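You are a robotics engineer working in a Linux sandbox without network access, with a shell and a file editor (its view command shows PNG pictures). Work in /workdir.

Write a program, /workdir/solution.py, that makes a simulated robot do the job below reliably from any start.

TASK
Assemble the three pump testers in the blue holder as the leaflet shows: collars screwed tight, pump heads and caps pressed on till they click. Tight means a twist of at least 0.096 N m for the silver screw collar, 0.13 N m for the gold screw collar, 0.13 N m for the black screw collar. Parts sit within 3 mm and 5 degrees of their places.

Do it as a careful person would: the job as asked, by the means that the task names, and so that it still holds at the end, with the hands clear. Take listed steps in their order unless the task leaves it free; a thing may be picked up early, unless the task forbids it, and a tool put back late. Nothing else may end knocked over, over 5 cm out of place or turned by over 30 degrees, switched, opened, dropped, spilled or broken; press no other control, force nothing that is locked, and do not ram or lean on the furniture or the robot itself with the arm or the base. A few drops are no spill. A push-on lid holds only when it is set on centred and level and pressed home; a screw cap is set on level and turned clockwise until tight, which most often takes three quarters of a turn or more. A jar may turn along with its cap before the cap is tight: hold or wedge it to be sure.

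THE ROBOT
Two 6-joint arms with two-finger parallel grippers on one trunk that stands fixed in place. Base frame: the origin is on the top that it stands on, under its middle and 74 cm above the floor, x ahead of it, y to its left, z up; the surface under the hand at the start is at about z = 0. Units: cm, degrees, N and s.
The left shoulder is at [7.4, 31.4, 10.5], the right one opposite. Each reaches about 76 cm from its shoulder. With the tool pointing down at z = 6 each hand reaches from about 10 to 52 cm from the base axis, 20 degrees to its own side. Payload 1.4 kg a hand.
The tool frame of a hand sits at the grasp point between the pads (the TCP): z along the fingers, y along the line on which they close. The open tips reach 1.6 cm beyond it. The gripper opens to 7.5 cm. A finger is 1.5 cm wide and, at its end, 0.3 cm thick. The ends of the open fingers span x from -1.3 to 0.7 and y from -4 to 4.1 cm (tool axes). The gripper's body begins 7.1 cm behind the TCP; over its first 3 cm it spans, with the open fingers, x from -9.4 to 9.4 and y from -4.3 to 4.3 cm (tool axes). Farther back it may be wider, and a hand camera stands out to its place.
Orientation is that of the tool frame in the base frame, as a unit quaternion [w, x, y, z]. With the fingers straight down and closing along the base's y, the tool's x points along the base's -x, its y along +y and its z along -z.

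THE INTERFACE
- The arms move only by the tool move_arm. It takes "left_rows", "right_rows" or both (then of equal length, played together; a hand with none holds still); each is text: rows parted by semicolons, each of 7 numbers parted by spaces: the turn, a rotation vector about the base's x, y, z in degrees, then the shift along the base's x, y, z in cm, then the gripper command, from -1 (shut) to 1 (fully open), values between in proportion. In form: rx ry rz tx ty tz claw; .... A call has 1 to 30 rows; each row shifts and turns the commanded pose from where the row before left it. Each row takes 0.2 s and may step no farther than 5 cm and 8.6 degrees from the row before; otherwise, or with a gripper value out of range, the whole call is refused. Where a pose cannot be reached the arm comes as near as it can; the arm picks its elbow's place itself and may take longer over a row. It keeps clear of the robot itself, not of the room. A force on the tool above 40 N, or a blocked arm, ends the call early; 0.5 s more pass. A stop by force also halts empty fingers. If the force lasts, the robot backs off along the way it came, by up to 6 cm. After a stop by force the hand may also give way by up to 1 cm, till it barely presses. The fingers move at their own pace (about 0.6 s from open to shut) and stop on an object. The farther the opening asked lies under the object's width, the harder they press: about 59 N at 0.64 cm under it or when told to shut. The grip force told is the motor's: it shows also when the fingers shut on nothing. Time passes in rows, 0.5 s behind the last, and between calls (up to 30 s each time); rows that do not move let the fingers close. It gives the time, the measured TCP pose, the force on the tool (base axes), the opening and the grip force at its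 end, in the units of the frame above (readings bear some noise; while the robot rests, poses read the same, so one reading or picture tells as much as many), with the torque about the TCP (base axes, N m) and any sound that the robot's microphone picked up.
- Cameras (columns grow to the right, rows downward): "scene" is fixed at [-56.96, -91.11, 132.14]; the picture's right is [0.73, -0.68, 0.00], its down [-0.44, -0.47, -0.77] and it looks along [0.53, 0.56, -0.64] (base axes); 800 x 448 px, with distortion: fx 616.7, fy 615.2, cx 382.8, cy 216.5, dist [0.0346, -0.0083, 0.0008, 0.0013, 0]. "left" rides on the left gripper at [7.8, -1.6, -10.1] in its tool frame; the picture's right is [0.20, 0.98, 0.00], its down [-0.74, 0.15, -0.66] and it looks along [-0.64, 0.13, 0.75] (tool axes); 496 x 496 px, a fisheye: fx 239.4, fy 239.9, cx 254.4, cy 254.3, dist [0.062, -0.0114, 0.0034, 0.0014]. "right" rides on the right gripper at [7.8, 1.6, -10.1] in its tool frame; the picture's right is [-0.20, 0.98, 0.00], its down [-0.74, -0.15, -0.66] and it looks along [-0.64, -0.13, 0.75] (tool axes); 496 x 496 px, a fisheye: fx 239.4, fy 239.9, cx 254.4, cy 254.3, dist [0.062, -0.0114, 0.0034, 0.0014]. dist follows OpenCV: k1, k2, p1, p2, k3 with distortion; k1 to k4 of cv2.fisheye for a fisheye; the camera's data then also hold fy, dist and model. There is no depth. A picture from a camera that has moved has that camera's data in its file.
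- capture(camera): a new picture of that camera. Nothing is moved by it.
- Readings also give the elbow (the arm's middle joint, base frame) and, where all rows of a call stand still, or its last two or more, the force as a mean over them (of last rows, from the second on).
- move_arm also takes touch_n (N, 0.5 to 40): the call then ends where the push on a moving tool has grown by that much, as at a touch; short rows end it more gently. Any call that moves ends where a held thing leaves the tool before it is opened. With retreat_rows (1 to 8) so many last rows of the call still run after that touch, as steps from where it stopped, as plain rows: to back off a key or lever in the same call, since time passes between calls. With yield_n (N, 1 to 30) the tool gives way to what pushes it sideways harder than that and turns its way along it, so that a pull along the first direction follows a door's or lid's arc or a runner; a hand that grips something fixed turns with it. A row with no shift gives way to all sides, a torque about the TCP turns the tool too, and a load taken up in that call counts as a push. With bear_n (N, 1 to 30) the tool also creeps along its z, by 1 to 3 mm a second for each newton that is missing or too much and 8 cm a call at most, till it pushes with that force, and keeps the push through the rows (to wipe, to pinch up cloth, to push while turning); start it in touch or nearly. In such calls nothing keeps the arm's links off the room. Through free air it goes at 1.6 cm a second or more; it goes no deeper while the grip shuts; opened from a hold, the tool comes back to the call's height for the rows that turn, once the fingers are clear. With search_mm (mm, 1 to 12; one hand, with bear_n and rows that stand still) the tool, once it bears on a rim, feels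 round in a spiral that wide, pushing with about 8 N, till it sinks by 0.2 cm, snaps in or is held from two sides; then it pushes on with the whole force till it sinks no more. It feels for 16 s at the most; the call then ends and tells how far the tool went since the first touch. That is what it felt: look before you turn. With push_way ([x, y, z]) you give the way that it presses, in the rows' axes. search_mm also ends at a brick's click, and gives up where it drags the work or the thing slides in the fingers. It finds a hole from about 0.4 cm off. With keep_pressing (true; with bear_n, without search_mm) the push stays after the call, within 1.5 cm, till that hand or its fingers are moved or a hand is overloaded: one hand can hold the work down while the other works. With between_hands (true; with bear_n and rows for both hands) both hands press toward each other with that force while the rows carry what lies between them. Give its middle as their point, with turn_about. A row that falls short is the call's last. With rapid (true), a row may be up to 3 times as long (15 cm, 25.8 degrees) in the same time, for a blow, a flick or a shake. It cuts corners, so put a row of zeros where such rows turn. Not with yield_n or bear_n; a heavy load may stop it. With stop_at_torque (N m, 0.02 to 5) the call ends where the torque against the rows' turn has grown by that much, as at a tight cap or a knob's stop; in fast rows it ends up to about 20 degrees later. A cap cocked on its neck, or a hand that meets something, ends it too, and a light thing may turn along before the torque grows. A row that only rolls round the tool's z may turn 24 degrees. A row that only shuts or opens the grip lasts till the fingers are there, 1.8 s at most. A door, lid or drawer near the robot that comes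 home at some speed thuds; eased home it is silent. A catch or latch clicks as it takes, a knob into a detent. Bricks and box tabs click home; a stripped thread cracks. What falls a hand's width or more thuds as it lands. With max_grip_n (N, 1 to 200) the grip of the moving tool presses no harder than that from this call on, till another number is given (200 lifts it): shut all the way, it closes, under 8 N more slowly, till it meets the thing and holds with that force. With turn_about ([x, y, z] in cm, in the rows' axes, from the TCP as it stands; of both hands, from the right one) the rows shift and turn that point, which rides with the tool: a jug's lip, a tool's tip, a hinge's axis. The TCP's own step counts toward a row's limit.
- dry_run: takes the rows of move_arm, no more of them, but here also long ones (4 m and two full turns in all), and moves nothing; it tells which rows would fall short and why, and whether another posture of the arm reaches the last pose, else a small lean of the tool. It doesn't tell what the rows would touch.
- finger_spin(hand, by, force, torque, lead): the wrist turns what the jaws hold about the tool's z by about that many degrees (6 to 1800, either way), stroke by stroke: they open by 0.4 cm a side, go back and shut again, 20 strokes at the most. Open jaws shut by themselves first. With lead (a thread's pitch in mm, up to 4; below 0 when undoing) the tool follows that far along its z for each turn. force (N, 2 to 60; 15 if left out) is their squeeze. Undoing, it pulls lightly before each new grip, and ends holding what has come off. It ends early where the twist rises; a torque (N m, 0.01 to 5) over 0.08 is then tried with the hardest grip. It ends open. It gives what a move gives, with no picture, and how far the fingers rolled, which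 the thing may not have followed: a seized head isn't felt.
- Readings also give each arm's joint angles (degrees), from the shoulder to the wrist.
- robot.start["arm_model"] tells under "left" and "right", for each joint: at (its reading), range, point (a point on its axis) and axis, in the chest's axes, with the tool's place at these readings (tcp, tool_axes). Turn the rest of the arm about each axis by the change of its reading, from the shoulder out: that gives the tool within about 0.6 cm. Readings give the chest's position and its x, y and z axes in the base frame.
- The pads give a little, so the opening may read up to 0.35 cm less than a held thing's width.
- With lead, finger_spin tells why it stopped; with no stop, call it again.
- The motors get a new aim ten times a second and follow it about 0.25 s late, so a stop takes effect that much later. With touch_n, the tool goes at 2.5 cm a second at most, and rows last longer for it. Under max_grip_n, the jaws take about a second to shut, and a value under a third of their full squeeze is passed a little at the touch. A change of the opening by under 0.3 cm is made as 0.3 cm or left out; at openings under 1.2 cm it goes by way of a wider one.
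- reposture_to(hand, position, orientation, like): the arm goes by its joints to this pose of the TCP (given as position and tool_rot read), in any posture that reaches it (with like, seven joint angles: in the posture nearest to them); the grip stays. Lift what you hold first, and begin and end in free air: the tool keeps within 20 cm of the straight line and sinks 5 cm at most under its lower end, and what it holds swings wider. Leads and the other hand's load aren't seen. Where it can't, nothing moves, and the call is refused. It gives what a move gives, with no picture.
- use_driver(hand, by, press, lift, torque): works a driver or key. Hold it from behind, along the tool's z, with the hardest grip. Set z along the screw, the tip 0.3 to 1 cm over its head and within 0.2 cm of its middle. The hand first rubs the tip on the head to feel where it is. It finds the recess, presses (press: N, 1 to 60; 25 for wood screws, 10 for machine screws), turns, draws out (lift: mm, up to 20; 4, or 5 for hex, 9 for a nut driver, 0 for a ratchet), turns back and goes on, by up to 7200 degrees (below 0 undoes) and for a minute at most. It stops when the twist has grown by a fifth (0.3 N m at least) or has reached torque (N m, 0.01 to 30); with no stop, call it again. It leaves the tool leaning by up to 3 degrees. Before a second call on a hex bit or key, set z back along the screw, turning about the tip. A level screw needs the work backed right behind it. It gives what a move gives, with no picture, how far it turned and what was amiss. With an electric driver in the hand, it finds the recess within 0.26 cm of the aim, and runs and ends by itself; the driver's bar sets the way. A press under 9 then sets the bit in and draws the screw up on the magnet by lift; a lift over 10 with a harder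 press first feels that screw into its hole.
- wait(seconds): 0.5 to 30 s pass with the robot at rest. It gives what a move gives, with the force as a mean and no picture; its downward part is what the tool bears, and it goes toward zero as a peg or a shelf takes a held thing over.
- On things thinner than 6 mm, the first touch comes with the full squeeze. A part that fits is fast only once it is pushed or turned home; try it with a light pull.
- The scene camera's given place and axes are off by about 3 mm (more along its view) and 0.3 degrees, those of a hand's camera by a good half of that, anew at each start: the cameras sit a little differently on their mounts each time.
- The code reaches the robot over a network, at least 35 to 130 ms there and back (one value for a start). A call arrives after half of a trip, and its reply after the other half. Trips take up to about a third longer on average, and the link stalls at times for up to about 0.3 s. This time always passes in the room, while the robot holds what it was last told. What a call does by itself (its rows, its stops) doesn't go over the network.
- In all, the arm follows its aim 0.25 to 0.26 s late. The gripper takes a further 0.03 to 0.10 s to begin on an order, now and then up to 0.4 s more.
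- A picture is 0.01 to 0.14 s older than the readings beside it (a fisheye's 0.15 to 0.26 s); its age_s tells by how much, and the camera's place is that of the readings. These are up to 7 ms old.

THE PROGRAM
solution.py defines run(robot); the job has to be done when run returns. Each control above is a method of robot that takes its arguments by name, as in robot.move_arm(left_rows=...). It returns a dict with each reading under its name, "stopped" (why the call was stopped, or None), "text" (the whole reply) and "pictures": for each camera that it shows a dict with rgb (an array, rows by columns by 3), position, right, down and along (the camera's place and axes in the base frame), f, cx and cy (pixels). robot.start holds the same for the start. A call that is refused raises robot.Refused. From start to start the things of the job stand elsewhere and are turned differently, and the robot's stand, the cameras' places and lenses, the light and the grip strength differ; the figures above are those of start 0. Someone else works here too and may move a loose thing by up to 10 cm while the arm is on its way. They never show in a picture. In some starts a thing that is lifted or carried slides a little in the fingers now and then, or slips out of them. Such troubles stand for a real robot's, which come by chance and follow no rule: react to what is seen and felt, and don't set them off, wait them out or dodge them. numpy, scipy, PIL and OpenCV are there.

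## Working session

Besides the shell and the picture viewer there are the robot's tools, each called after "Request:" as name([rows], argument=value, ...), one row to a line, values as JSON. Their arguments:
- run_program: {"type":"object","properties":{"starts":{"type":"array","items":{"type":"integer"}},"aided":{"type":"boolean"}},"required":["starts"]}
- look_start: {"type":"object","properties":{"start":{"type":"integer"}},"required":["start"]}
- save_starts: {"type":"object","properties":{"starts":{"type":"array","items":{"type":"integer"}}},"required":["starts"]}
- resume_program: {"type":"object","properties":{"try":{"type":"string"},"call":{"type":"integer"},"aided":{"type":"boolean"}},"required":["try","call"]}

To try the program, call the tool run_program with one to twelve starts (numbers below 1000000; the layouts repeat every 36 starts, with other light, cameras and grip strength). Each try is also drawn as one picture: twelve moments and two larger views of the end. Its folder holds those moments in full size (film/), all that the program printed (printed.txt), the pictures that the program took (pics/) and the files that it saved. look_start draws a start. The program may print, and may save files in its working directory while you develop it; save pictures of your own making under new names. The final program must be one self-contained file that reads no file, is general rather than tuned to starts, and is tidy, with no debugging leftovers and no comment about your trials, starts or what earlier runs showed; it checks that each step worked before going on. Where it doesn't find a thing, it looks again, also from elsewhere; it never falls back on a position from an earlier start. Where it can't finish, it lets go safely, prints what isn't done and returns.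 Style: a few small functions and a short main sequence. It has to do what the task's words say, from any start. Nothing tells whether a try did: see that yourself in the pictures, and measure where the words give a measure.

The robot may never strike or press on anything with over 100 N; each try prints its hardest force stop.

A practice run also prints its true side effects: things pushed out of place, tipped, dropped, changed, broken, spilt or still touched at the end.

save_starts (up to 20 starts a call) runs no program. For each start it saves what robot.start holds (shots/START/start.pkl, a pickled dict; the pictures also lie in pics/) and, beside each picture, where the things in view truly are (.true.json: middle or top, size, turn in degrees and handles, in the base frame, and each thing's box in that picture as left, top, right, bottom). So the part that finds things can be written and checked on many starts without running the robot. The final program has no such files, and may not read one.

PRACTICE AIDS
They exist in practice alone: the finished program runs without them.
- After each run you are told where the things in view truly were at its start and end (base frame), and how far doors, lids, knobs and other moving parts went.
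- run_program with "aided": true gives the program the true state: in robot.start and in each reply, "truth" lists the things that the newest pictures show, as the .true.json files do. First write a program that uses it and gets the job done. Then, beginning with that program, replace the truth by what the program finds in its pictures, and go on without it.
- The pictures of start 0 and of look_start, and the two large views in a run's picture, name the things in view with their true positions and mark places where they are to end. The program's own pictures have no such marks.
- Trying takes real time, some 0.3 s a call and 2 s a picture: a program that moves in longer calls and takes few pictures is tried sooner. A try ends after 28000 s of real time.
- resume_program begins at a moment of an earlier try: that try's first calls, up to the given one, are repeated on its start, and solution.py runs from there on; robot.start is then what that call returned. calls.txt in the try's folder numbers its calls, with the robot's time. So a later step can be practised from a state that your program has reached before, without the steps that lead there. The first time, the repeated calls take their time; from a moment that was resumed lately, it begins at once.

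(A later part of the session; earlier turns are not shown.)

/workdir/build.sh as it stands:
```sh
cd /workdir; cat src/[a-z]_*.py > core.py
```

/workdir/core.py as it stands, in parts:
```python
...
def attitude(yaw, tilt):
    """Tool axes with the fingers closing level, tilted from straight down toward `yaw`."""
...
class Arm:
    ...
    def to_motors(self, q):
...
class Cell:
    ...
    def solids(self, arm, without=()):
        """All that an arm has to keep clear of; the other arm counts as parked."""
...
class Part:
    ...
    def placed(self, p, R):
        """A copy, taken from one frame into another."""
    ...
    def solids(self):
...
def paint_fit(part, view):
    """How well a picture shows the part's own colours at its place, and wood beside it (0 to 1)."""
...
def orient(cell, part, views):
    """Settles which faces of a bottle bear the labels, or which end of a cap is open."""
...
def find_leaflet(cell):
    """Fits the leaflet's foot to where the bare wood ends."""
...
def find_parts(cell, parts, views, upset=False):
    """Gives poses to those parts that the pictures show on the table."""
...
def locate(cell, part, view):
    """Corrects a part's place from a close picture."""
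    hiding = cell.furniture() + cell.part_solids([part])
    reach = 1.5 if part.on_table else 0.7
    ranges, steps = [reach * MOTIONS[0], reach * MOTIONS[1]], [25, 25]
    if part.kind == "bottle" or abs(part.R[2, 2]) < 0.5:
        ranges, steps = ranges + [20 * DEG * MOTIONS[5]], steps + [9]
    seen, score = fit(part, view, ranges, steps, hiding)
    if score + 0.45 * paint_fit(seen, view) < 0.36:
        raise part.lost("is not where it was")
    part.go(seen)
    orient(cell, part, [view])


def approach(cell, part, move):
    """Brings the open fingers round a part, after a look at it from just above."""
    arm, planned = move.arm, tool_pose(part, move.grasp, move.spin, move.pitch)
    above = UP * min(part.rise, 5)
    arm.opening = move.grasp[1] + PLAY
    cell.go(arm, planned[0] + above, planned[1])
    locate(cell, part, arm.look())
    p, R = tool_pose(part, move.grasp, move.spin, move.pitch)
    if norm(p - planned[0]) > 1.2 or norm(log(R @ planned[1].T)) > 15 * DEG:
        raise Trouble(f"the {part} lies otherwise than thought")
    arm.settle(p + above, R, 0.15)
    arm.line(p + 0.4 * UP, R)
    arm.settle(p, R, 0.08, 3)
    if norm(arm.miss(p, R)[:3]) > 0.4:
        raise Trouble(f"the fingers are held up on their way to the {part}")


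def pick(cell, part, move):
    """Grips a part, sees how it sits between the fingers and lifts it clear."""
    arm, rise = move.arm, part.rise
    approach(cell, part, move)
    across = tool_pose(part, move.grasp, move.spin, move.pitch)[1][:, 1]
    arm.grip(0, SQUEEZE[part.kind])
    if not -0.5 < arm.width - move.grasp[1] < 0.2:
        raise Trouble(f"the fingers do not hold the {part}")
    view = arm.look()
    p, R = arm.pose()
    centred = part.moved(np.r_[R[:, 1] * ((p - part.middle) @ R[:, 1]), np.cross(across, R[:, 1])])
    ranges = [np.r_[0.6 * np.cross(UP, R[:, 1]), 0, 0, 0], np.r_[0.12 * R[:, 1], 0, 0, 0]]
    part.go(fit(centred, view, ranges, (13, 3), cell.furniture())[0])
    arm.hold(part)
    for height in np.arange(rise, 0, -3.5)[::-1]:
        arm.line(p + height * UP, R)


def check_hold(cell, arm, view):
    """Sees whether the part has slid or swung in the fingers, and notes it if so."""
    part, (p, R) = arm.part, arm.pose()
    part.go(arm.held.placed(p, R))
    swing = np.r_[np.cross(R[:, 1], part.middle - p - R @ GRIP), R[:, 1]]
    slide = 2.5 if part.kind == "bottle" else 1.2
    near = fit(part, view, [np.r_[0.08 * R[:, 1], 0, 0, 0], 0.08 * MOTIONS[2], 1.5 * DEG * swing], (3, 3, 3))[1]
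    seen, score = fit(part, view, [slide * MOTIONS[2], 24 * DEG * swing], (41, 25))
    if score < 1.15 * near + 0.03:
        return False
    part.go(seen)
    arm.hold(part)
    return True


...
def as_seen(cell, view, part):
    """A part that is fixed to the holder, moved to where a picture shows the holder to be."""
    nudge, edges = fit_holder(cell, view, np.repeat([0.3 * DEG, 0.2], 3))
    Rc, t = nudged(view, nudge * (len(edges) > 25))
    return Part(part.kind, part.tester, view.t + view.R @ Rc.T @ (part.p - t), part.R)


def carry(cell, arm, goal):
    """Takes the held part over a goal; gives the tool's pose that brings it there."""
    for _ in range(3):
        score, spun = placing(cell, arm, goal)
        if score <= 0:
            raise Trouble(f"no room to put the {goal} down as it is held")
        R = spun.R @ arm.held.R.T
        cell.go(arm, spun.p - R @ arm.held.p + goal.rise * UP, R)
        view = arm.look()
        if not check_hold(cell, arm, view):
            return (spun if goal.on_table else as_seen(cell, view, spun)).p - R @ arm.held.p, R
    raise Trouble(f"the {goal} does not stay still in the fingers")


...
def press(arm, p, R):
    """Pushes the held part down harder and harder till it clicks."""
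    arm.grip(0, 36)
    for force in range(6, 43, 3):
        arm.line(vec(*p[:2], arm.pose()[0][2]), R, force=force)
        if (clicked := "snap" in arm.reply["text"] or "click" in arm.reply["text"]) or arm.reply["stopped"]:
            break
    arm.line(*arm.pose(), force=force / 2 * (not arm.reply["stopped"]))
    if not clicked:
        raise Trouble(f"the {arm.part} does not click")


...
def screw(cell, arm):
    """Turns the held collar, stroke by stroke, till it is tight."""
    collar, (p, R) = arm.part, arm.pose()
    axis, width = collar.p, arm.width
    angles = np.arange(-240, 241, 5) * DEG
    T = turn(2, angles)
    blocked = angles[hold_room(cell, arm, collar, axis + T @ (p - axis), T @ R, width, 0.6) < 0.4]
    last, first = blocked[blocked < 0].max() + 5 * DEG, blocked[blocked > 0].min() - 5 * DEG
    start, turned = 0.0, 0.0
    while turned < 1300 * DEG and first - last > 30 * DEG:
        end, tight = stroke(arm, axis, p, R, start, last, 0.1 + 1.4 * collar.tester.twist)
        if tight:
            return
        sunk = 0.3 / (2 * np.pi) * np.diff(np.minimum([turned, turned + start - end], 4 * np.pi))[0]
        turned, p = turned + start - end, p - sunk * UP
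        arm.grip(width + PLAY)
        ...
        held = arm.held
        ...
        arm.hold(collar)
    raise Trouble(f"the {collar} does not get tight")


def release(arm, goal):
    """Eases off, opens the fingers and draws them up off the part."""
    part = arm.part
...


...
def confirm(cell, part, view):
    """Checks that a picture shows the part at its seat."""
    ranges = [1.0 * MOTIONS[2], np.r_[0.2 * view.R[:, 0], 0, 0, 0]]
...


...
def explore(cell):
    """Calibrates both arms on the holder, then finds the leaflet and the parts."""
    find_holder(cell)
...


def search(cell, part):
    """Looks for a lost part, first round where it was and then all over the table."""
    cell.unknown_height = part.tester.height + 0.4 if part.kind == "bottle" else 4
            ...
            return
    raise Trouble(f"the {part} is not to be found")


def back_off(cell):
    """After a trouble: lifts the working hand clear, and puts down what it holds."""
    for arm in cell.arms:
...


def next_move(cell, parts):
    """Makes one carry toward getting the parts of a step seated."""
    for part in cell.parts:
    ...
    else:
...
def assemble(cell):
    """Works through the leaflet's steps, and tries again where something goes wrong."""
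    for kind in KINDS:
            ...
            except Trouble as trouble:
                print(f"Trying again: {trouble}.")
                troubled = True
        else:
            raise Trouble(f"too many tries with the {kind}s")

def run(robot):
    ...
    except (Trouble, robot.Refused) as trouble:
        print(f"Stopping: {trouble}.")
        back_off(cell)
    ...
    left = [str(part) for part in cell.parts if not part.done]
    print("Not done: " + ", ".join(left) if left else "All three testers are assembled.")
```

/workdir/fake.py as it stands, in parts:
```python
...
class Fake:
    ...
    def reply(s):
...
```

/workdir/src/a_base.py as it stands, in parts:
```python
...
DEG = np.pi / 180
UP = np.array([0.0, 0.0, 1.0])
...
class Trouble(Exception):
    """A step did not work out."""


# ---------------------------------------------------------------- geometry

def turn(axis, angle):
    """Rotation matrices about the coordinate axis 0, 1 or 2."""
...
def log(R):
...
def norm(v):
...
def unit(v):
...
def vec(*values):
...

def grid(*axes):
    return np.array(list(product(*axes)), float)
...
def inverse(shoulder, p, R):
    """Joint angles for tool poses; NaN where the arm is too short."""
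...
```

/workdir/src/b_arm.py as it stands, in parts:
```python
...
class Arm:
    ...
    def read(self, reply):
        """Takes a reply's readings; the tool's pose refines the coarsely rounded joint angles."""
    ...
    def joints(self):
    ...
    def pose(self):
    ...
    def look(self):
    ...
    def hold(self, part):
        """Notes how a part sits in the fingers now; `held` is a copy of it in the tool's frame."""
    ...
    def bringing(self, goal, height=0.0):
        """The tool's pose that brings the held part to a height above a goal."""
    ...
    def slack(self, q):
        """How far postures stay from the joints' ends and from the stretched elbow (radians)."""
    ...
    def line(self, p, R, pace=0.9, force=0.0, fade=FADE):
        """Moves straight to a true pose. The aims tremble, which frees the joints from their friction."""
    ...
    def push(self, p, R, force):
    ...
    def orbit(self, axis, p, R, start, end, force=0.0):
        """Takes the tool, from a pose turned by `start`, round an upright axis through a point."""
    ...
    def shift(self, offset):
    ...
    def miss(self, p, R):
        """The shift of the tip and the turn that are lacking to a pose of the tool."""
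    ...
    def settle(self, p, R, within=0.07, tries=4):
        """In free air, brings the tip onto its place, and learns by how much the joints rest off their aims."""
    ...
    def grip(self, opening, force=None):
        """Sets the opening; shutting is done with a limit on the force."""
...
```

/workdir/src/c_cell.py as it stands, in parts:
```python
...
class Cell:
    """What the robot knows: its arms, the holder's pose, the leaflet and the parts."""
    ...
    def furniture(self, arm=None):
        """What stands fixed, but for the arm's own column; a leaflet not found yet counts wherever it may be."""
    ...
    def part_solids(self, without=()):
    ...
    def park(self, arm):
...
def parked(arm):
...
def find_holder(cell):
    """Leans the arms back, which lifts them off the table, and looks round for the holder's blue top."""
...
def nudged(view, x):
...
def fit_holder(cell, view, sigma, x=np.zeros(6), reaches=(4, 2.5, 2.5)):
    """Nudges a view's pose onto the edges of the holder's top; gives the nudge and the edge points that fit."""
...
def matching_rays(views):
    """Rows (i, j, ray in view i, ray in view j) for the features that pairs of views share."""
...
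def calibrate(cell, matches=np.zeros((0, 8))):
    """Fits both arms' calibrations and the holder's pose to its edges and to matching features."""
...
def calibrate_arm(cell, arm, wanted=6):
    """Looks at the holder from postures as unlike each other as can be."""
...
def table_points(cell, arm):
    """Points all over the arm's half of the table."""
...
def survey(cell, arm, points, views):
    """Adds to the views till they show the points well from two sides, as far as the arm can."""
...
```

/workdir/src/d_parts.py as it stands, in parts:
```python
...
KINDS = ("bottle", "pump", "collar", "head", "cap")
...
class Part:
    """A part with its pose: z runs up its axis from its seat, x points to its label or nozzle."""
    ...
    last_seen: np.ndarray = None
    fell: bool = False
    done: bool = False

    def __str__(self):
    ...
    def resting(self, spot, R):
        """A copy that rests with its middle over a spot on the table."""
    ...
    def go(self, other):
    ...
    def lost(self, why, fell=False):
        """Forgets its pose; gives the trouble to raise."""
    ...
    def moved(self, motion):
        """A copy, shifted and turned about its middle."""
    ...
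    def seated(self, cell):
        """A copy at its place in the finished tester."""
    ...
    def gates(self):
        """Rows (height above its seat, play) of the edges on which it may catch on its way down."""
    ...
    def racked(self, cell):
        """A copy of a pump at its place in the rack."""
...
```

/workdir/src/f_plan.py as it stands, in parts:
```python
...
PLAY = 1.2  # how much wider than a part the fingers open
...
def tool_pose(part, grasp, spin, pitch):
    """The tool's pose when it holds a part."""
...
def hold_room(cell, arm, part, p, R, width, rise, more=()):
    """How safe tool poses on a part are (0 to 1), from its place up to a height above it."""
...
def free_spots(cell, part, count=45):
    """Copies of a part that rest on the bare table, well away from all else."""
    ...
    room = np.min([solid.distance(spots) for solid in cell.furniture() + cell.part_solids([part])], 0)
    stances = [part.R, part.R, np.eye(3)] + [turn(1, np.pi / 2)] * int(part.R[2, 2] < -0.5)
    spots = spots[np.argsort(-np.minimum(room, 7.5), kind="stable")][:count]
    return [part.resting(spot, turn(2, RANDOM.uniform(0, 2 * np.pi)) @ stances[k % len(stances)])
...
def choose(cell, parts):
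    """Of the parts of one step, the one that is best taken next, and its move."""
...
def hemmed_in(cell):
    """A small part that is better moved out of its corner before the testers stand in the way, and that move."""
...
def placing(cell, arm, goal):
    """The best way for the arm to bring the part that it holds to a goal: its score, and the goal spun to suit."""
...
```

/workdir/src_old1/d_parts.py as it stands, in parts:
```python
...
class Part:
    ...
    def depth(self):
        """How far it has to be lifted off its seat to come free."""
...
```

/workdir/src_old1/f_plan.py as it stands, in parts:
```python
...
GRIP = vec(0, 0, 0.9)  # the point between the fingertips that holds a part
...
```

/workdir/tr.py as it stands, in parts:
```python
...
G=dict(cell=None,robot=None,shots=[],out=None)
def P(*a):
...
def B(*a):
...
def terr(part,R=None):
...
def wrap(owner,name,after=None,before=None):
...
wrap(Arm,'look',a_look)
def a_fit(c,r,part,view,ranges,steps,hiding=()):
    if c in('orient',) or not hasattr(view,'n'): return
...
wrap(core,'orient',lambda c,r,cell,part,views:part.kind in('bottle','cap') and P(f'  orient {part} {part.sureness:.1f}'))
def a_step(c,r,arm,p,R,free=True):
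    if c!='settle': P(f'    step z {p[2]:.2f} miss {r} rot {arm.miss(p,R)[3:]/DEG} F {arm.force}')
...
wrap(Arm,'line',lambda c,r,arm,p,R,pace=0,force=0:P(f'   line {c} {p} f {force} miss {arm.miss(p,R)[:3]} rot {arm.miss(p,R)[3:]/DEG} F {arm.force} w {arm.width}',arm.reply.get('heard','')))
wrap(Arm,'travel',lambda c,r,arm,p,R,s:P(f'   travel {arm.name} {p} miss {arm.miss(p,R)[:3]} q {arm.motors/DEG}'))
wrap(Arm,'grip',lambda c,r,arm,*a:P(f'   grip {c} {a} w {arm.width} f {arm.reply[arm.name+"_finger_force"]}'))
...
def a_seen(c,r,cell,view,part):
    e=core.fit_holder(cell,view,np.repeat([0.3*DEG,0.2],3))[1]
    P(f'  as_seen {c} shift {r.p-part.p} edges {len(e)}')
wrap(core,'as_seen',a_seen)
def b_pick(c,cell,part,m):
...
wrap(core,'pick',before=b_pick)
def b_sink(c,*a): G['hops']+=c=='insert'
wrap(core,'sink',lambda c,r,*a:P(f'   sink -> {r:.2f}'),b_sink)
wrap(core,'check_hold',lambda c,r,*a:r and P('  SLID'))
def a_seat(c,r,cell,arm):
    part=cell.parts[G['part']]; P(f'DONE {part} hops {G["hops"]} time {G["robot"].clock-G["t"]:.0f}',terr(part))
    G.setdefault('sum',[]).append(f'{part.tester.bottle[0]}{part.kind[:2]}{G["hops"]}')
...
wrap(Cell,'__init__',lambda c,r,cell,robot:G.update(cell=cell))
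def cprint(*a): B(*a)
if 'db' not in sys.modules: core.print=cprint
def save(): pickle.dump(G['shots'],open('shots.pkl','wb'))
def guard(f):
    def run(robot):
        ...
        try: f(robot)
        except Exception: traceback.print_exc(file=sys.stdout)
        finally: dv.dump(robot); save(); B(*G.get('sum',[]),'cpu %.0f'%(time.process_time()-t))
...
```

```bash
cd /workdir; cat > src/g_skills.py <<'E'


# ---------------------------------------------------------------- taking a part

SQUEEZE = {"bottle": 35, "pump": 25, "collar": 30, "head": 30, "cap": 15}


def locate(cell, part, view):
    """Corrects a part's place from a close picture."""
    hiding = cell.furniture() + cell.part_solids([part])
    reach = 1.5 if part.on_table else 0.7
    ranges, steps = [reach * MOTIONS[0], reach * MOTIONS[1]], [25, 25]
    if part.kind == "bottle" or abs(part.R[2, 2]) < 0.5:
        ranges, steps = ranges + [20 * DEG * MOTIONS[5]], steps + [9]
    seen, score = fit(part, view, ranges, steps, hiding)
    if score + 0.45 * paint_fit(seen, view) < 0.36 and not part.engaged:
        raise part.lost("is not where it was")
    part.go(seen)
    orient(cell, part, [view])


def approach(cell, part, move):
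    """Brings the open fingers round a part; gives the picture that it took from just above."""
    arm, planned = move.arm, tool_pose(part, move.grasp, move.spin, move.pitch)
    above = UP * min(part.rise, 5)
    arm.opening = move.grasp[1] + PLAY
    cell.go(arm, planned[0] + above, planned[1])
    view = arm.look()
    locate(cell, part, view)
    p, R = tool_pose(part, move.grasp, move.spin, move.pitch)
    if norm(p - planned[0]) > 1.2 or norm(log(R @ planned[1].T)) > 15 * DEG:
        raise Trouble(f"the {part} lies otherwise than thought")
    arm.settle(p + above, R, 0.3, 2)
    arm.settle(p, R, 0.12, 3)
    if norm(arm.miss(p, R)[:3]) > 0.45:
        raise Trouble(f"the fingers are held up on their way to the {part}")
    return view


def measure_hold(cell, arm, part, before):
    """Sees how a part sits in the fingers; the picture from before the grasp helps to tell the depth."""
    view = arm.look()
    p, R = arm.pose()
    level, across = unit(np.cross(UP, R[:, 1])), R[:, 1]
    centred = part.moved(sideways(across * ((p - part.middle) @ across)))
    seen = fit(centred, view, [sideways(0.45 * level), sideways(0.12 * across)], (13, 3), cell.furniture())[0]
    along = (seen.p - centred.p) @ level
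    slopes = [ray @ level / ray[2] for ray in p + R @ GRIP - [before.t, view.t]]
    best, up = np.linalg.lstsq([[1, -slopes[0]], [1, -slopes[1]], [0, 0.75]], [0, along, 0], rcond=None)[0]
    part.go(seen.moved(sideways((best - along) * level + up * UP)))
    arm.hold(part)


def pick(cell, part, move):
    """Grips a part and lifts it clear."""
    arm, rise = move.arm, part.rise
    view = approach(cell, part, move)
    across = tool_pose(part, move.grasp, move.spin, move.pitch)[1][:, 1]
    arm.grip(0, SQUEEZE[part.kind])
    if not -0.5 < arm.width - move.grasp[1] < 0.2:
        raise Trouble(f"the fingers do not hold the {part}")
    if not part.engaged:
        part.go(part.moved(np.r_[0, 0, 0, np.cross(across, arm.pose()[1][:, 1])]))
        measure_hold(cell, arm, part, view)
        arm.shift(rise * UP)


def check_hold(cell, arm, view):
    """Sees whether the part has slid or swung in the fingers, and notes it if so."""
    part, (p, R) = arm.part, arm.pose()
    hiding = cell.part_solids([part])
    swing = np.r_[np.cross(R[:, 1], part.middle - p - R @ GRIP), R[:, 1]]
    slide = 2.5 if part.kind == "bottle" else 1.2
    near = fit(part, view, [sideways(0.08 * R[:, 1]), 0.15 * MOTIONS[2], 1.5 * DEG * swing], (3, 5, 3), hiding)[1]
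    seen, score = fit(part, view, [slide * MOTIONS[2], 24 * DEG * swing], (41, 25), hiding)
    if score < 1.15 * near + 0.03:
        return False
    part.go(seen)
    arm.hold(part)
    return True


# ---------------------------------------------------------------- seating a part

REST = {"bottle": 0, "pump": 0, "collar": 0.6, "head": 0.1, "cap": 0.1}  # above its seat, before it is fastened
HOPS = sorted(grid(range(-4, 5), range(-2, 3)), key=lambda hop: norm(hop * vec(1, 1.6)))[:21]
SCREWING_SQUEEZE = 21  # the fingers slip before the thread can come to harm


def as_seen(cell, view, part):
    """A part that is fixed to the holder, moved to where a picture shows the holder to be."""
    nudge, edges = fit_holder(cell, view, np.repeat([0.3 * DEG, 0.2], 3))
    Rc, t = nudged(view, nudge * (len(edges) > 25))
    return Part(part.kind, part.tester, view.t + view.R @ Rc.T @ (part.p - t), part.R)


def carry(cell, arm, goal):
    """Takes the held part over a goal; gives the goal, spun to suit the hold."""
    for _ in range(3):
        score, spun = placing(cell, arm, goal)
        if score <= 0:
            raise Trouble(f"no room to put the {goal} down as it is held")
        cell.go(arm, *arm.bringing(spun, goal.rise))
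        if not check_hold(cell, arm, arm.look()):
            return spun
    raise Trouble(f"the {goal} does not stay still in the fingers")


def peck(arm, goal, gate):
    """Lowers the held part gently from just above an edge; tells whether it got past."""
    arm.settle(*arm.bringing(goal, gate + 0.5))
    arm.line(*arm.bringing(goal, gate - 1), 0.25, fade=FADE[3:])
    return (arm.part.p - goal.p)[2] < gate - 0.43


def feel_in(cell, arm, goal, gate, play):
    """Gets the held part past an edge, trying ever farther to the side; gives the goal as it was felt."""
    upright = arm.bringing(goal)[1]
    arm.settle(*arm.bringing(goal, gate + 0.5), 0.3, 2)
    seen = as_seen(cell, arm.look(), goal)
    for k, hop in enumerate(HOPS):
        aim = seen.moved(sideways(play * hop @ [np.cross(UP, upright[:, 1]), upright[:, 1]]))
        past = peck(arm, aim, gate)
        if (past or k % 3 == 2) and check_hold(cell, arm, arm.look()):
            past = (arm.part.p - aim.p)[2] < gate - 0.43
        if past:
            return aim
        if norm(log(arm.bringing(goal)[1] @ upright.T)) > 8 * DEG:
            raise Trouble(f"the {goal} has tilted in the fingers")
        arm.line(*arm.bringing(aim, gate + 0.5), fade=[0])
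    raise Trouble(f"the {goal} does not go in")


def insert(cell, arm, goal):
    """Lowers the held part till it rests in its seat; gives the seat as it was felt."""
    rest = REST[goal.kind]
    for gate, play in goal.gates():
        felt = feel_in(cell, arm, goal, gate, play)
    for force in (3, 8):
        arm.line(*arm.bringing(felt, rest), 0.5, force)
        if (arm.part.p - felt.p)[2] < rest + 0.4:
            return felt
    raise Trouble(f"the {goal} does not go all the way down")


def press(arm, goal):
    """Pushes the held part down harder and harder till it clicks."""
    p, R = arm.bringing(goal)
    arm.grip(0, 36)
    for force in range(6, 43, 3):
        stopped = arm.push(vec(*p[:2], arm.pose()[0][2]), R, force)
        if "snap" in arm.reply["text"] or "click" in arm.reply["text"]:
            return
        if stopped:
            break
    raise Trouble(f"the {goal} does not click")


def stroke(arm, axis, p, R, start, end, twist):
    """Turns the gripped collar clockwise; gives the angle reached, and whether the collar withstands the twist."""
    angle, width, firm, wary = start, arm.width, 0, 0
    while angle > end + DEG and firm < 3 and arm.width > width - 0.3:
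        ahead = max(angle - (4 if wary else 20) * DEG, end)
        arm.orbit(axis, p, R, angle, ahead, 2.5)
        angle, lag = ahead, (arm.aim - arm.motors - arm.bias)[5] * STIFFNESS[5]
        wary = 6 if min(lag, arm.moment[2]) > 0.17 else max(wary - 1, 0)
        firm += min(lag, arm.moment[2]) > twist
    return angle, firm >= 2


def screw(cell, arm, collar):
    """Turns the gripped collar, stroke by stroke, till it is tight."""
    arm.part, collar.engaged = None, True
    (p, R), axis, width = arm.pose(), collar.p, collar.tester.collar
    angles = np.arange(-240, 241, 5) * DEG
    T = turn(2, angles)
    blocked = angles[hold_room(cell, arm, collar, axis + T @ (p - axis), T @ R, width, 0.6) < 0.4]
    last, first = blocked[blocked < 0].max() + 5 * DEG, blocked[blocked > 0].min() - 5 * DEG
    start, turned = 0.0, 0.0
    while turned < 1300 * DEG and first - last > 30 * DEG:
        end, tight = stroke(arm, axis, p, R, start, last, 0.1 + 1.4 * collar.tester.twist)
        if tight:
            return
        sunk = 0.3 / (2 * np.pi) * np.diff(np.minimum([turned, turned + start - end], 4 * np.pi))[0]
        turned, p = turned + start - end, p - sunk * UP
        arm.push(*arm.pose(), 0)
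        arm.grip(width + PLAY)
        arm.orbit(axis, p, R, end, start := first)
        arm.settle(axis + turn(2, first) @ (p - axis), turn(2, first) @ R, 0.12, 3)
        arm.grip(0, SCREWING_SQUEEZE)
        if not -0.5 < arm.width - width < 0.2:
            raise Trouble(f"the fingers do not hold the {collar}")
    raise Trouble(f"the {collar} does not get tight")


def release(arm, part):
    """Eases off, opens the fingers and draws them up off the part."""
    arm.push(*arm.pose(), 0)
    arm.grip(arm.width + PLAY)
    arm.shift(min(part.rise, 4) * UP)


def confirm(cell, part, view):
    """Checks that a picture shows the part at its seat."""
    ranges = [1.0 * MOTIONS[2], sideways(0.2 * view.R[:, 0])]
    seen, score = fit(as_seen(cell, view, part), view, ranges, (21, 5), cell.furniture() + cell.part_solids([part]))


def seat(cell, arm, part):
    """Brings the gripped part to its seat and fastens it there."""
    goal = part.seated(cell)
    felt = part if part.engaged else insert(cell, arm, carry(cell, arm, goal))
    if part.kind == "collar":
        screw(cell, arm, part)
    elif part.kind in ("head", "cap"):
        press(arm, felt)
    release(arm, goal)
    part.go(goal)
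    confirm(cell, part, arm.look())
    part.done = True


def set_down(cell, arm, spot):
    """Stands or lays the held part on the table, or hangs a pump back in its rack."""
    part, spot = arm.part, carry(cell, arm, spot)
    if spot.on_table:
        arm.settle(*arm.bringing(spot, 0.6), 0.15, 3)
        arm.line(*arm.bringing(spot, -0.5), 0.25, fade=FADE[3:])
        spot = part.resting(part.middle, spot.R)
    else:
        insert(cell, arm, spot)
    release(arm, spot)
    part.go(spot)
E
cat > src/h_main.py <<'E'


# ---------------------------------------------------------------- the job

def explore(cell):
    """Calibrates both arms on the holder, then finds the leaflet and the parts."""
    find_holder(cell)
    for arm in cell.arms:
        calibrate_arm(cell, arm)
        survey(cell, arm, table_points(cell, arm), cell.views)
    for view in cell.views:
        edges = fit_holder(cell, view, np.repeat([0.5 * DEG, 0.3], 3))[1]
        view.edges = edges if len(edges) > 100 else []
    calibrate(cell, matching_rays(cell.views))
    find_leaflet(cell)
    for part in cell.parts:
        if part.kind == "pump":
            part.go(part.racked(cell))
    find_parts(cell, [part for part in cell.parts if part.p is None], cell.views)
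    cell.unknown_height = 0


def search(cell, part):
    """Looks for a lost part, first round where it was and then all over the table."""
    cell.unknown_height = part.tester.height + 0.4 if part.kind == "bottle" else 4
    views = []
    for radius in (13, 25, 200):
        for arm in sorted(cell.arms, key=lambda arm: norm(arm.shoulder - part.last_seen) if part.last_seen is not None else 0):
            points = table_points(cell, arm)
            if part.last_seen is not None:
                points = points[norm((points - part.last_seen)[:, :2]) < radius]
            if len(points) > 8:
                survey(cell, arm, points, views)
        find_parts(cell, [part], views, part.fell or radius > 13)
        if part.p is not None:
            cell.unknown_height = 0
            return
    raise Hopeless(f"the {part} is not to be found")


def back_off(cell):
    """After a trouble: lifts the working hand clear, and puts down what it holds."""
    for arm in cell.arms:
        if np.abs(arm.joints() - parked(arm)).max() < 8 * DEG:
            continue
        arm.push(*arm.pose(), 0)
        if not arm.part and arm.opening == 0:
            arm.grip(max(arm.width, 2) + PLAY)
        p, R = arm.pose()
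        rises = np.arange(0.5, arm.part.seated(cell).rise + 1 if arm.part else 5, 0.5)
        rises = rises[arm.slack(inverse(arm.shoulder, p + rises[:, None] * UP, R)) > 0]
        if len(rises):
            arm.shift(rises.max() * UP)
        if part := arm.part:
            check_hold(cell, arm, arm.look())
            spots = [part.racked(cell)] if part.kind == "pump" else free_spots(cell, part)
            set_down(cell, arm, max(spots, key=lambda spot: placing(cell, arm, spot)[0]))


def next_move(cell, parts):
    """Makes one carry toward getting the parts of a step seated."""
    for part in cell.parts:
        if part.p is None:
            search(cell, part)
    early = hemmed_in(cell) if not any(part.done for part in cell.parts) else None
    part, move = early or choose(cell, parts)
    pick(cell, part, move)
    if move.goal.on_table:
        set_down(cell, move.arm, move.goal)
    else:
        seat(cell, move.arm, part)


def assemble(cell):
    """Works through the leaflet's steps, and tries again where something goes wrong."""
    troubled = False
    for _ in range(45):
        if not (left := [part for part in cell.parts if not part.done]):
            return
        try:
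            if troubled:
                back_off(cell)
            troubled = False
            next_move(cell, [part for part in left if part.kind == left[0].kind])
        except Trouble as trouble:
            print(f"Trying again: {trouble}.")
            troubled = True
    raise Hopeless("too many tries")


def run(robot):
    cell = Cell(robot)
    cell.parts = [Part(kind, tester) for kind in KINDS for tester in TESTERS]
    try:
        explore(cell)
        assemble(cell)
    except (Trouble, Hopeless, robot.Refused) as trouble:
        print(f"Stopping: {trouble}.")
        back_off(cell)
    for arm in cell.arms:
        cell.park(arm)
    left = [str(part) for part in cell.parts if not part.done]
    print("Not done: " + ", ".join(left) if left else "All three testers are assembled.")
E
python3 - <<'E'
def sub(f,a,b):
    s=open(f).read(); assert s.count(a)==1,(f,a,s.count(a)); open(f,'w').write(s.replace(a,b))
sub('src/a_base.py','''    """A step did not work out."""
''','''    """A step did not work out."""


class Hopeless(Exception):
    """There is no use in trying again."""
''')
sub('src/a_base.py','''def grid(*axes):''','''def sideways(shift):
    """A shift as a motion (shift, turn)."""
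    return np.r_[shift, 0, 0, 0]


def grid(*axes):''')
sub('src/d_parts.py','''    fell: bool = False
''','''    fell: bool = False
    engaged: bool = False  # it is on its thread and must not be lifted
''')
sub('src/f_plan.py','''    stances = [part.R, part.R, np.eye(3)] + [turn(1, np.pi / 2)] * int(part.R[2, 2] < -0.5)
''','''    nearest = max([np.eye(3), turn(1, np.pi / 2), turn(1, np.pi)], key=lambda R: -abs(R[2, 2] - part.R[2, 2]))
    stances = [nearest, nearest, np.eye(3)] + [turn(1, np.pi / 2)] * int(part.R[2, 2] < -0.5)
''')
E
sed -n '/^def free_spots/,/^def direct_move/p' src/f_plan.py
```

```text
def free_spots(cell, part, count=45):
    """Copies of a part that rest on the bare table, well away from all else."""
    spots = RANDOM.uniform((16, cell.holder[1] - 45, 1), (40, cell.holder[1] + 45, 1), (60 * count, 3))
    room = np.min([solid.distance(spots) for solid in cell.furniture() + cell.part_solids([part])], 0)
    nearest = max([np.eye(3), turn(1, np.pi / 2), turn(1, np.pi)], key=lambda R: -abs(R[2, 2] - part.R[2, 2]))
    stances = [nearest, nearest, np.eye(3)] + [turn(1, np.pi / 2)] * int(part.R[2, 2] < -0.5)
    spots = spots[np.argsort(-np.minimum(room, 7.5), kind="stable")][:count]
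    return [part.resting(spot, turn(2, RANDOM.uniform(0, 2 * np.pi)) @ stances[k % len(stances)])
            for k, spot in enumerate(spots)]


def direct_move(cell, part):
```

```bash
cd /workdir; python3 - <<'E'
s=open('tr.py').read()
i=s.index('def a_step('); j=s.index("wrap(Arm,'travel'")
s=s[:i]+'''wrap(Arm,'settle',lambda c,r,arm,p,R,*a:P(f'   settle {c} {p} miss {arm.miss(p,R)[:3]} rot {arm.miss(p,R)[3:]/DEG} lines {G.pop("lines",0)} bias {arm.bias/DEG}'))
def a_line(c,r,arm,p,R,pace=0,force=0,**k):
    if c=='settle': G['lines']=G.get('lines',0)+1
    else: P(f'   line {c} {p} f {force} miss {arm.miss(p,R)[:3]} rot {arm.miss(p,R)[3:]/DEG} F {arm.force} w {arm.width}',arm.reply.get('heard',''))
wrap(Arm,'line',a_line)
wrap(Arm,'push',lambda c,r,arm,p,R,force:P(f'   push {c} f {force} at {arm.pose()[0]} miss {arm.miss(p,R)[:3]} rot {arm.miss(p,R)[3:]/DEG} F {arm.force} w {arm.width}',arm.reply.get('heard','')))
'''+s[j:]
i=s.index('def b_sink('); j=s.index("wrap(core,'check_hold'")
s=s[:i]+'''def a_peck(c,r,arm,goal,gate):
    G['hops']+=not r; R=arm.pose()[1]; d=arm.part.p-goal.p
    P(f'  PECK {goal} gate {gate:.2f} -> {d[2]-gate:.2f} {r} off along {d@unit(np.cross(UP,R[:,1])):.2f} across {d@R[:,1]:.2f}')
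wrap(core,'peck',a_peck)
wrap(core,'measure_hold',lambda c,r,cell,arm,part,b:P(f'  HOLD {part} held {arm.held.p}',terr(part,arm.pose()[1])))
'''+s[j:]
s=s.replace("def a_seat(c,r,cell,arm):\n    part=cell.parts[G['part']]; P(","def a_seat(c,r,cell,arm,part):\n    P(")
s=s.replace('''    P(f'  as_seen {c} shift {r.p-part.p} edges {len(e)}')
''','''    R=view.arm.pose()[1]; L=np.array([unit(np.cross(UP,R[:,1])),R[:,1],UP]); extra=''
    if part.kind!='bottle' and c=='feel_in':
        b=[x for x in cell.parts if x.kind=='bottle' and x.tester is part.tester][0]; b=b.placed(r.p-part.p,np.eye(3))
        f,sc=FIT(b,view,[sideways(0.4*L[0]),sideways(0.4*L[1])],(9,9),cell.furniture()+[s for x in cell.parts if x.tester is part.tester and x.kind==part.kind for s in x.solids()])
        extra=f'bottlefit {L@(f.p-b.p)} {sc:.2f}'
    P(f'  as_seen {c} shift {L@(r.p-part.p)} edges {len(e)}',extra)
''')
s=s.replace("def a_fit(c,r,part","FIT=core.fit\ndef a_fit(c,r,part")
s=s.replace('''def cprint(*a): B(*a)
''','''class Abort(Exception): pass
def cprint(*a):
    B(*a); G['troubles']=G.get('troubles',0)+a[0].startswith('Trying')
    if G['troubles']>G.get('most',6) or G['robot'].clock>2600: raise Abort
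''')
s=s.replace("        except Exception: traceback","        except Abort: B('DEV ABORT')\n        except Exception: traceback")
open('tr.py','w').write(s)
E
sh build.sh; python3 -c "import tr"; cat > k1.py <<'E'
# offline run of the skills with the kinematic stand-in
import pickle,dv,core,fake
from core import *
r=fake.Fake(8); c=Cell(r); a=c.arms[1]
a.swing(parked(a)); p,R=vec(28,-10,15),attitude(0.5,0.3)
a.swing(a.to_motors(inverse(a.shoulder,p,R)))
a.settle(p-UP*5,R); print(a.miss(p-UP*5,R),a.bias)
a.line(p,attitude(0.8,0.5),force=3); a.push(p,attitude(0.8,0.5),30); a.shift(UP*3); a.orbit(p,p,attitude(0.8,0.5),0,-0.3,2.5); print(r.clock)
E
python3 k1.py; cat solution.py
```

```text
[-2.06930720e-04 -6.82941826e-05  2.98017718e-04  1.72082589e-06
 -7.47765986e-07  2.37178305e-06] [ 2.54244046e-06 -1.03372127e-05 -1.41215481e-06  1.00614101e-05
 -6.79266702e-07  3.83074021e-07]
20.799999999999972
import sys;sys.path.insert(0,'/workdir')
import core,tr
run=tr.guard(core.run)
```

Request:
run_program(starts=[8,19], aided=true)

```text
start 8: the program ran to its end; ended at 7 s after 5 calls; force stops 0; side effects: none; picture: runs/022_start8/film.png
truly, at the start (base frame, cm): serum tester bottle middle [23.7, -30.2, 4.1], turned 106.0 degrees; short dip tube pump middle [38.0, 23.0, 8.5], turned -90.0 degrees; foundation tester bottle middle [24.4, -15.4, 4.6], turned 154.0 degrees; medium dip tube pump middle [38.0, 35.0, 8.0], turned -90.0 degrees; cleanser tester bottle middle [16.4, -46.8, 5.3], turned 94.0 degrees; long dip tube pump middle [38.0, 29.0, 7.3], turned -90.0 degrees; silver screw collar middle [19.0, -36.6, 0.9], turned 144.0 degrees; silver pump head middle [13.8, 33.4, 0.8], turned 65.0 degrees; silver rimmed cap middle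 [21.6, 14.8, 1.4], turned -132.0 degrees; gold screw collar middle [40.0, -10.9, 0.9], turned 102.0 degrees; gold pump head middle [13.1, 21.5, 0.8], turned 108.0 degrees; gold rimmed cap middle [14.9, 0.9, 1.6], turned -13.0 degrees; black screw collar middle [15.9, -11.7, 0.9], turned -18.0 degrees; black pump head middle [23.4, 32.3, 0.8], turned -111.0 degrees; black rimmed cap middle [31.9, -39.1, 1.8], turned 144.0 degrees; tester leaflet middle [54.1, -23.4, 13.3], turned -90.0 degrees
truly, at the end (base frame, cm): serum tester bottle middle [23.7, -30.2, 4.1], turned 106.0 degrees; short dip tube pump middle [38.0, 23.0, 8.5], turned -90.0 degrees; foundation tester bottle middle [24.4, -15.4, 4.6], turned 154.0 degrees; medium dip tube pump middle [38.0, 35.0, 8.0], turned -90.0 degrees; cleanser tester bottle middle [16.4, -46.8, 5.3], turned 94.0 degrees; long dip tube pump middle [38.0, 29.0, 7.3], turned -90.0 degrees; silver screw collar middle [19.0, -36.6, 0.9], turned 144.0 degrees; silver pump head middle [13.8, 33.4, 0.8], turned 65.0 degrees; silver rimmed cap middle [21.6, 14.8, 1.4], turned -132.0 degrees; gold screw collar middle [40.0, -10.9, 0.9], turned 102.0 degrees; gold pump head middle [13.1, 21.5, 0.8], turned 108.0 degrees; gold rimmed cap middle [14.9, 0.9, 1.6], turned -13.0 degrees; black screw collar middle [15.9, -11.7, 0.9], turned -18.0 degrees; black pump head middle [23.4, 32.3, 0.8], turned -111.0 degrees; black rimmed cap middle [31.9, -39.1, 1.8], turned 144.0 degrees; tester leaflet middle [54.1, -23.4, 13.3], turned -90.0 degrees
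Traceback (most recent call last):
  File "/workdir/tr.py", line 100, in run
    try: f(robot)
         ~^^^^^^^
  File "/workdir/core.py", line 1723, in run
    explore(cell)
    ~~~~~~~^^^^^^
  File "/workdir/tr.py", line 31, in g
    r=f(*a,**k)
  File "/workdir/core.py", line 1635, in explore
    find_holder(cell)
    ~~~~~~~~~~~^^^^^^
  File "/workdir/core.py", line 670, in find_holder
    view = arm.look()
  File "/workdir/tr.py", line 32, in g
    if after: after(c,r,*a,**k)
              ~~~~~^^^^^^^^^^^^
  File "/workdir/tr.py", line 39, in a_look
    G['shots'].append(dict(n=v.n,caller=c,cell=light(G['cell']),arm=arm.name,view={k:x for k,x in v.__dict__.items() if k not in('rgb','arm')},truth=copy.deepcopy(G['robot'].truth),off=off(),part=G.get('part')))
                                                                                                                                                                                         ~~~^^
  File "/workdir/tr.py", line 16, in off
    if 'off' not in G and 'short dip tube pump' in T and c.parts: G['off']=aid.true_holder(T)-c.holder*vec(1,1,0)
                                                                                              ~~~~~~~~^~~~~~~~~~~
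TypeError: unsupported operand type(s) for *: 'NoneType' and 'float'
[5 6] cpu 0

start 19: the program ran to its end; ended at 7 s after 5 calls; force stops 0; side effects: none; picture: runs/022_start19/film.png
truly, at the start (base frame, cm): serum tester bottle middle [21.0, -18.0, 4.1], turned -156.0 degrees; short dip tube pump middle [38.0, 38.0, 8.5], turned -90.0 degrees; foundation tester bottle middle [33.9, -39.7, 4.6], turned 45.0 degrees; medium dip tube pump middle [38.0, 50.0, 8.0], turned -90.0 degrees; cleanser tester bottle middle [31.0, -15.8, 5.3], turned -156.0 degrees; long dip tube pump middle [38.0, 44.0, 7.3], turned -90.0 degrees; silver screw collar middle [10.7, -9.3, 0.9], turned -125.0 degrees; silver pump head middle [29.2, 32.5, 0.8], turned 1.0 degrees; silver rimmed cap middle [16.9, 9.5, 1.4], turned 87.0 degrees; gold screw collar middle [27.9, -22.4, 0.9], turned 170.0 degrees; gold pump head middle [22.6, 34.9, 0.8], turned 28.0 degrees; gold rimmed cap middle [15.0, 16.7, 1.6], turned -100.0 degrees; black screw collar middle [13.9, 0.2, 0.9], turned 141.0 degrees; black pump head middle [19.5, 24.1, 0.8], turned 162.0 degrees; black rimmed cap middle [34.2, -28.4, 1.8], turned 40.0 degrees; tester leaflet middle [53.4, -10.0, 13.3], turned -90.0 degrees
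truly, at the end (base frame, cm): serum tester bottle middle [21.0, -18.0, 4.1], turned -156.0 degrees; short dip tube pump middle [38.0, 38.0, 8.5], turned -90.0 degrees; foundation tester bottle middle [33.9, -39.7, 4.6], turned 45.0 degrees; medium dip tube pump middle [38.0, 50.0, 8.0], turned -90.0 degrees; cleanser tester bottle middle [31.0, -15.8, 5.3], turned -156.0 degrees; long dip tube pump middle [38.0, 44.0, 7.3], turned -90.0 degrees; silver screw collar middle [10.7, -9.3, 0.9], turned -125.0 degrees; silver pump head middle [29.2, 32.5, 0.8], turned 1.0 degrees; silver rimmed cap middle [16.9, 9.5, 1.4], turned 87.0 degrees; gold screw collar middle [27.9, -22.4, 0.9], turned 170.0 degrees; gold pump head middle [22.6, 34.9, 0.8], turned 28.0 degrees; gold rimmed cap middle [15.0, 16.7, 1.6], turned -100.0 degrees; black screw collar middle [13.9, 0.2, 0.9], turned 141.0 degrees; black pump head middle [19.5, 24.1, 0.8], turned 162.0 degrees; black rimmed cap middle [34.2, -28.4, 1.8], turned 40.0 degrees; tester leaflet middle [53.4, -10.0, 13.3], turned -90.0 degrees
Traceback (most recent call last):
  File "/workdir/tr.py", line 100, in run
    try: f(robot)
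         ~^^^^^^^
  File "/workdir/core.py", line 1723, in run
    explore(cell)
    ~~~~~~~^^^^^^
  File "/workdir/tr.py", line 31, in g
    r=f(*a,**k)
  File "/workdir/core.py", line 1635, in explore
    find_holder(cell)
    ~~~~~~~~~~~^^^^^^
  File "/workdir/core.py", line 670, in find_holder
    view = arm.look()
  File "/workdir/tr.py", line 32, in g
    if after: after(c,r,*a,**k)
              ~~~~~^^^^^^^^^^^^
  File "/workdir/tr.py", line 39, in a_look
    G['shots'].append(dict(n=v.n,caller=c,cell=light(G['cell']),arm=arm.name,view={k:x for k,x in v.__dict__.items() if k not in('rgb','arm')},truth=copy.deepcopy(G['robot'].truth),off=off(),part=G.get('part')))
                                                                                                                                                                                         ~~~^^
  File "/workdir/tr.py", line 16, in off
    if 'off' not in G and 'short dip tube pump' in T and c.parts: G['off']=aid.true_holder(T)-c.holder*vec(1,1,0)
                                                                                              ~~~~~~~~^~~~~~~~~~~
TypeError: unsupported operand type(s) for *: 'NoneType' and 'float'
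[5 6] cpu 0
```

```bash
cd /workdir; sed -i "s/in T and c.parts: G/in T and c.leaflet is not None: G/" tr.py; grep -n "c.leaflet" tr.py
```

```text
16:    if 'off' not in G and 'short dip tube pump' in T and c.leaflet is not None: G['off']=aid.true_holder(T)-c.holder*vec(1,1,0)
```

Request:
run_program(starts=[8,19], aided=true)

```text
start 8: the program ran to its end; ended at 1732 s after 988 calls; force stops 0; side effects: none; picture: runs/023_start8/film.png
truly, at the start (base frame, cm): serum tester bottle middle [23.7, -30.2, 4.1], turned 106.0 degrees; short dip tube pump middle [38.0, 23.0, 8.5], turned -90.0 degrees; foundation tester bottle middle [24.4, -15.4, 4.6], turned 154.0 degrees; medium dip tube pump middle [38.0, 35.0, 8.0], turned -90.0 degrees; cleanser tester bottle middle [16.4, -46.8, 5.3], turned 94.0 degrees; long dip tube pump middle [38.0, 29.0, 7.3], turned -90.0 degrees; silver screw collar middle [19.0, -36.6, 0.9], turned 144.0 degrees; silver pump head middle [13.8, 33.4, 0.8], turned 65.0 degrees; silver rimmed cap middle [21.6, 14.8, 1.4], turned -132.0 degrees; gold screw collar middle [40.0, -10.9, 0.9], turned 102.0 degrees; gold pump head middle [13.1, 21.5, 0.8], turned 108.0 degrees; gold rimmed cap middle [14.9, 0.9, 1.6], turned -13.0 degrees; black screw collar middle [15.9, -11.7, 0.9], turned -18.0 degrees; black pump head middle [23.4, 32.3, 0.8], turned -111.0 degrees; black rimmed cap middle [31.9, -39.1, 1.8], turned 144.0 degrees; tester leaflet middle [54.1, -23.4, 13.3], turned -90.0 degrees
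truly, at the end (base frame, cm): serum tester bottle middle [31.6, 6.5, 4.7], turned -93.0 degrees; short dip tube pump middle [31.6, 6.5, 6.5], turned -112.0 degrees; foundation tester bottle middle [31.6, -2.0, 5.2], turned 88.0 degrees; cleanser tester bottle middle [31.6, -10.5, 5.9], turned 88.0 degrees; silver screw collar middle [31.6, 6.5, 8.4], turned -143.0 degrees; silver pump head middle [13.8, 33.4, 0.8], turned 65.0 degrees; silver rimmed cap middle [21.6, 14.8, 1.4], turned -132.0 degrees; gold screw collar middle [31.6, -2.0, 9.4], turned 114.0 degrees; gold pump head middle [31.5, -2.0, 12.4], turned 90.0 degrees; gold rimmed cap middle [14.9, 0.9, 1.6], turned -13.0 degrees; black screw collar middle [31.6, -10.5, 10.8], turned -47.0 degrees; black pump head middle [31.6, -10.4, 13.8], turned -155.0 degrees; black rimmed cap middle [31.9, -39.1, 1.8], turned 144.0 degrees; carton leaflet middle [50.6, 21.0, 13.3], turned 90.0 degrees; tester leaflet middle [54.1, -23.4, 13.3], turned -90.0 degrees
truly, parts that move: brown shipping carton right top flap turns from 90 (shut) to 0 (open) degrees: -0 at the start, -0 to -0 on the way, -0 at the end; brown shipping carton back top flap turns from 90 (shut) to 0 (open) degrees: 0 at the start, 0 to 0 on the way, 0 at the end; brown shipping carton front top flap turns from 90 (shut) to 0 (open) degrees: 0 at the start, 0 to 0 on the way, 0 at the end; brown shipping carton left top flap turns from 90 (shut) to 0 (open) degrees: 0 at the start, 0 to 0 on the way, 0 at the end
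[565 992] Trying again: the foundation collar has tilted in the fingers.
[685 1224] Trying again: the foundation collar has tilted in the fingers.
[894 1584] Trying again: the foundation head has tilted in the fingers.
[958 1692] Trying again: the fingers are held up on their way to the serum head.
[968 1705] Trying again: the fingers are held up on their way to the serum head.
[978 1719] Trying again: the fingers are held up on their way to the serum head.
[988 1732] Trying again: the fingers are held up on their way to the serum head.
[988 1732] DEV ABORT
[988 1732] sbo0 fbo0 cbo0 spu0 fpu0 cpu0 sco1 cco0 fco2 che0 fhe1 cpu 47

start 19: the program ran to its end; ended at 1640 s after 960 calls; force stops 0; side effects: none; picture: runs/023_start19/film.png
truly, at the start (base frame, cm): serum tester bottle middle [21.0, -18.0, 4.1], turned -156.0 degrees; short dip tube pump middle [38.0, 38.0, 8.5], turned -90.0 degrees; foundation tester bottle middle [33.9, -39.7, 4.6], turned 45.0 degrees; medium dip tube pump middle [38.0, 50.0, 8.0], turned -90.0 degrees; cleanser tester bottle middle [31.0, -15.8, 5.3], turned -156.0 degrees; long dip tube pump middle [38.0, 44.0, 7.3], turned -90.0 degrees; silver screw collar middle [10.7, -9.3, 0.9], turned -125.0 degrees; silver pump head middle [29.2, 32.5, 0.8], turned 1.0 degrees; silver rimmed cap middle [16.9, 9.5, 1.4], turned 87.0 degrees; gold screw collar middle [27.9, -22.4, 0.9], turned 170.0 degrees; gold pump head middle [22.6, 34.9, 0.8], turned 28.0 degrees; gold rimmed cap middle [15.0, 16.7, 1.6], turned -100.0 degrees; black screw collar middle [13.9, 0.2, 0.9], turned 141.0 degrees; black pump head middle [19.5, 24.1, 0.8], turned 162.0 degrees; black rimmed cap middle [34.2, -28.4, 1.8],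 turned 40.0 degrees; tester leaflet middle [53.4, -10.0, 13.3], turned -90.0 degrees
truly, at the end (base frame, cm): serum tester bottle middle [31.6, 21.4, 4.7], turned -90.0 degrees; short dip tube pump middle [31.5, 21.5, 6.5], turned -134.0 degrees; foundation tester bottle middle [31.6, 13.1, 5.2], turned 90.0 degrees; medium dip tube pump middle [31.6, 13.1, 6.9], turned 177.0 degrees; cleanser tester bottle middle [31.5, 4.5, 5.9], turned -90.0 degrees; long dip tube pump middle [31.6, 4.5, 7.6], turned -156.0 degrees; silver screw collar middle [31.6, 21.4, 8.4], turned -65.0 degrees; silver pump head middle [31.5, 21.5, 11.4], turned -16.0 degrees; silver rimmed cap middle [31.6, 21.4, 10.4], turned -151.0 degrees; gold screw collar middle [31.6, 13.1, 9.4], turned 170.0 degrees; gold pump head middle [31.6, 13.1, 12.4], turned -30.0 degrees; gold rimmed cap middle [31.6, 13.1, 11.4], turned 177.0 degrees; black screw collar middle [31.5, 4.5, 10.8], turned 165.0 degrees; black pump head middle [31.6, 4.5, 13.8], turned 134.0 degrees; black rimmed cap middle [31.5, 4.5, 12.8], turned -152.0 degrees; carton leaflet middle [50.6, 36.0, 13.3], turned 90.0 degrees
[619 1079] Trying again: the foundation collar does not go in.
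[960 1640] All three testers are assembled.
[960 1640] cbo0 sbo2 fbo0 spu0 fpu0 cpu0 sco0 cco0 fco0 she0 fhe0 che1 cca1 sca0 fca0 cpu 47
```

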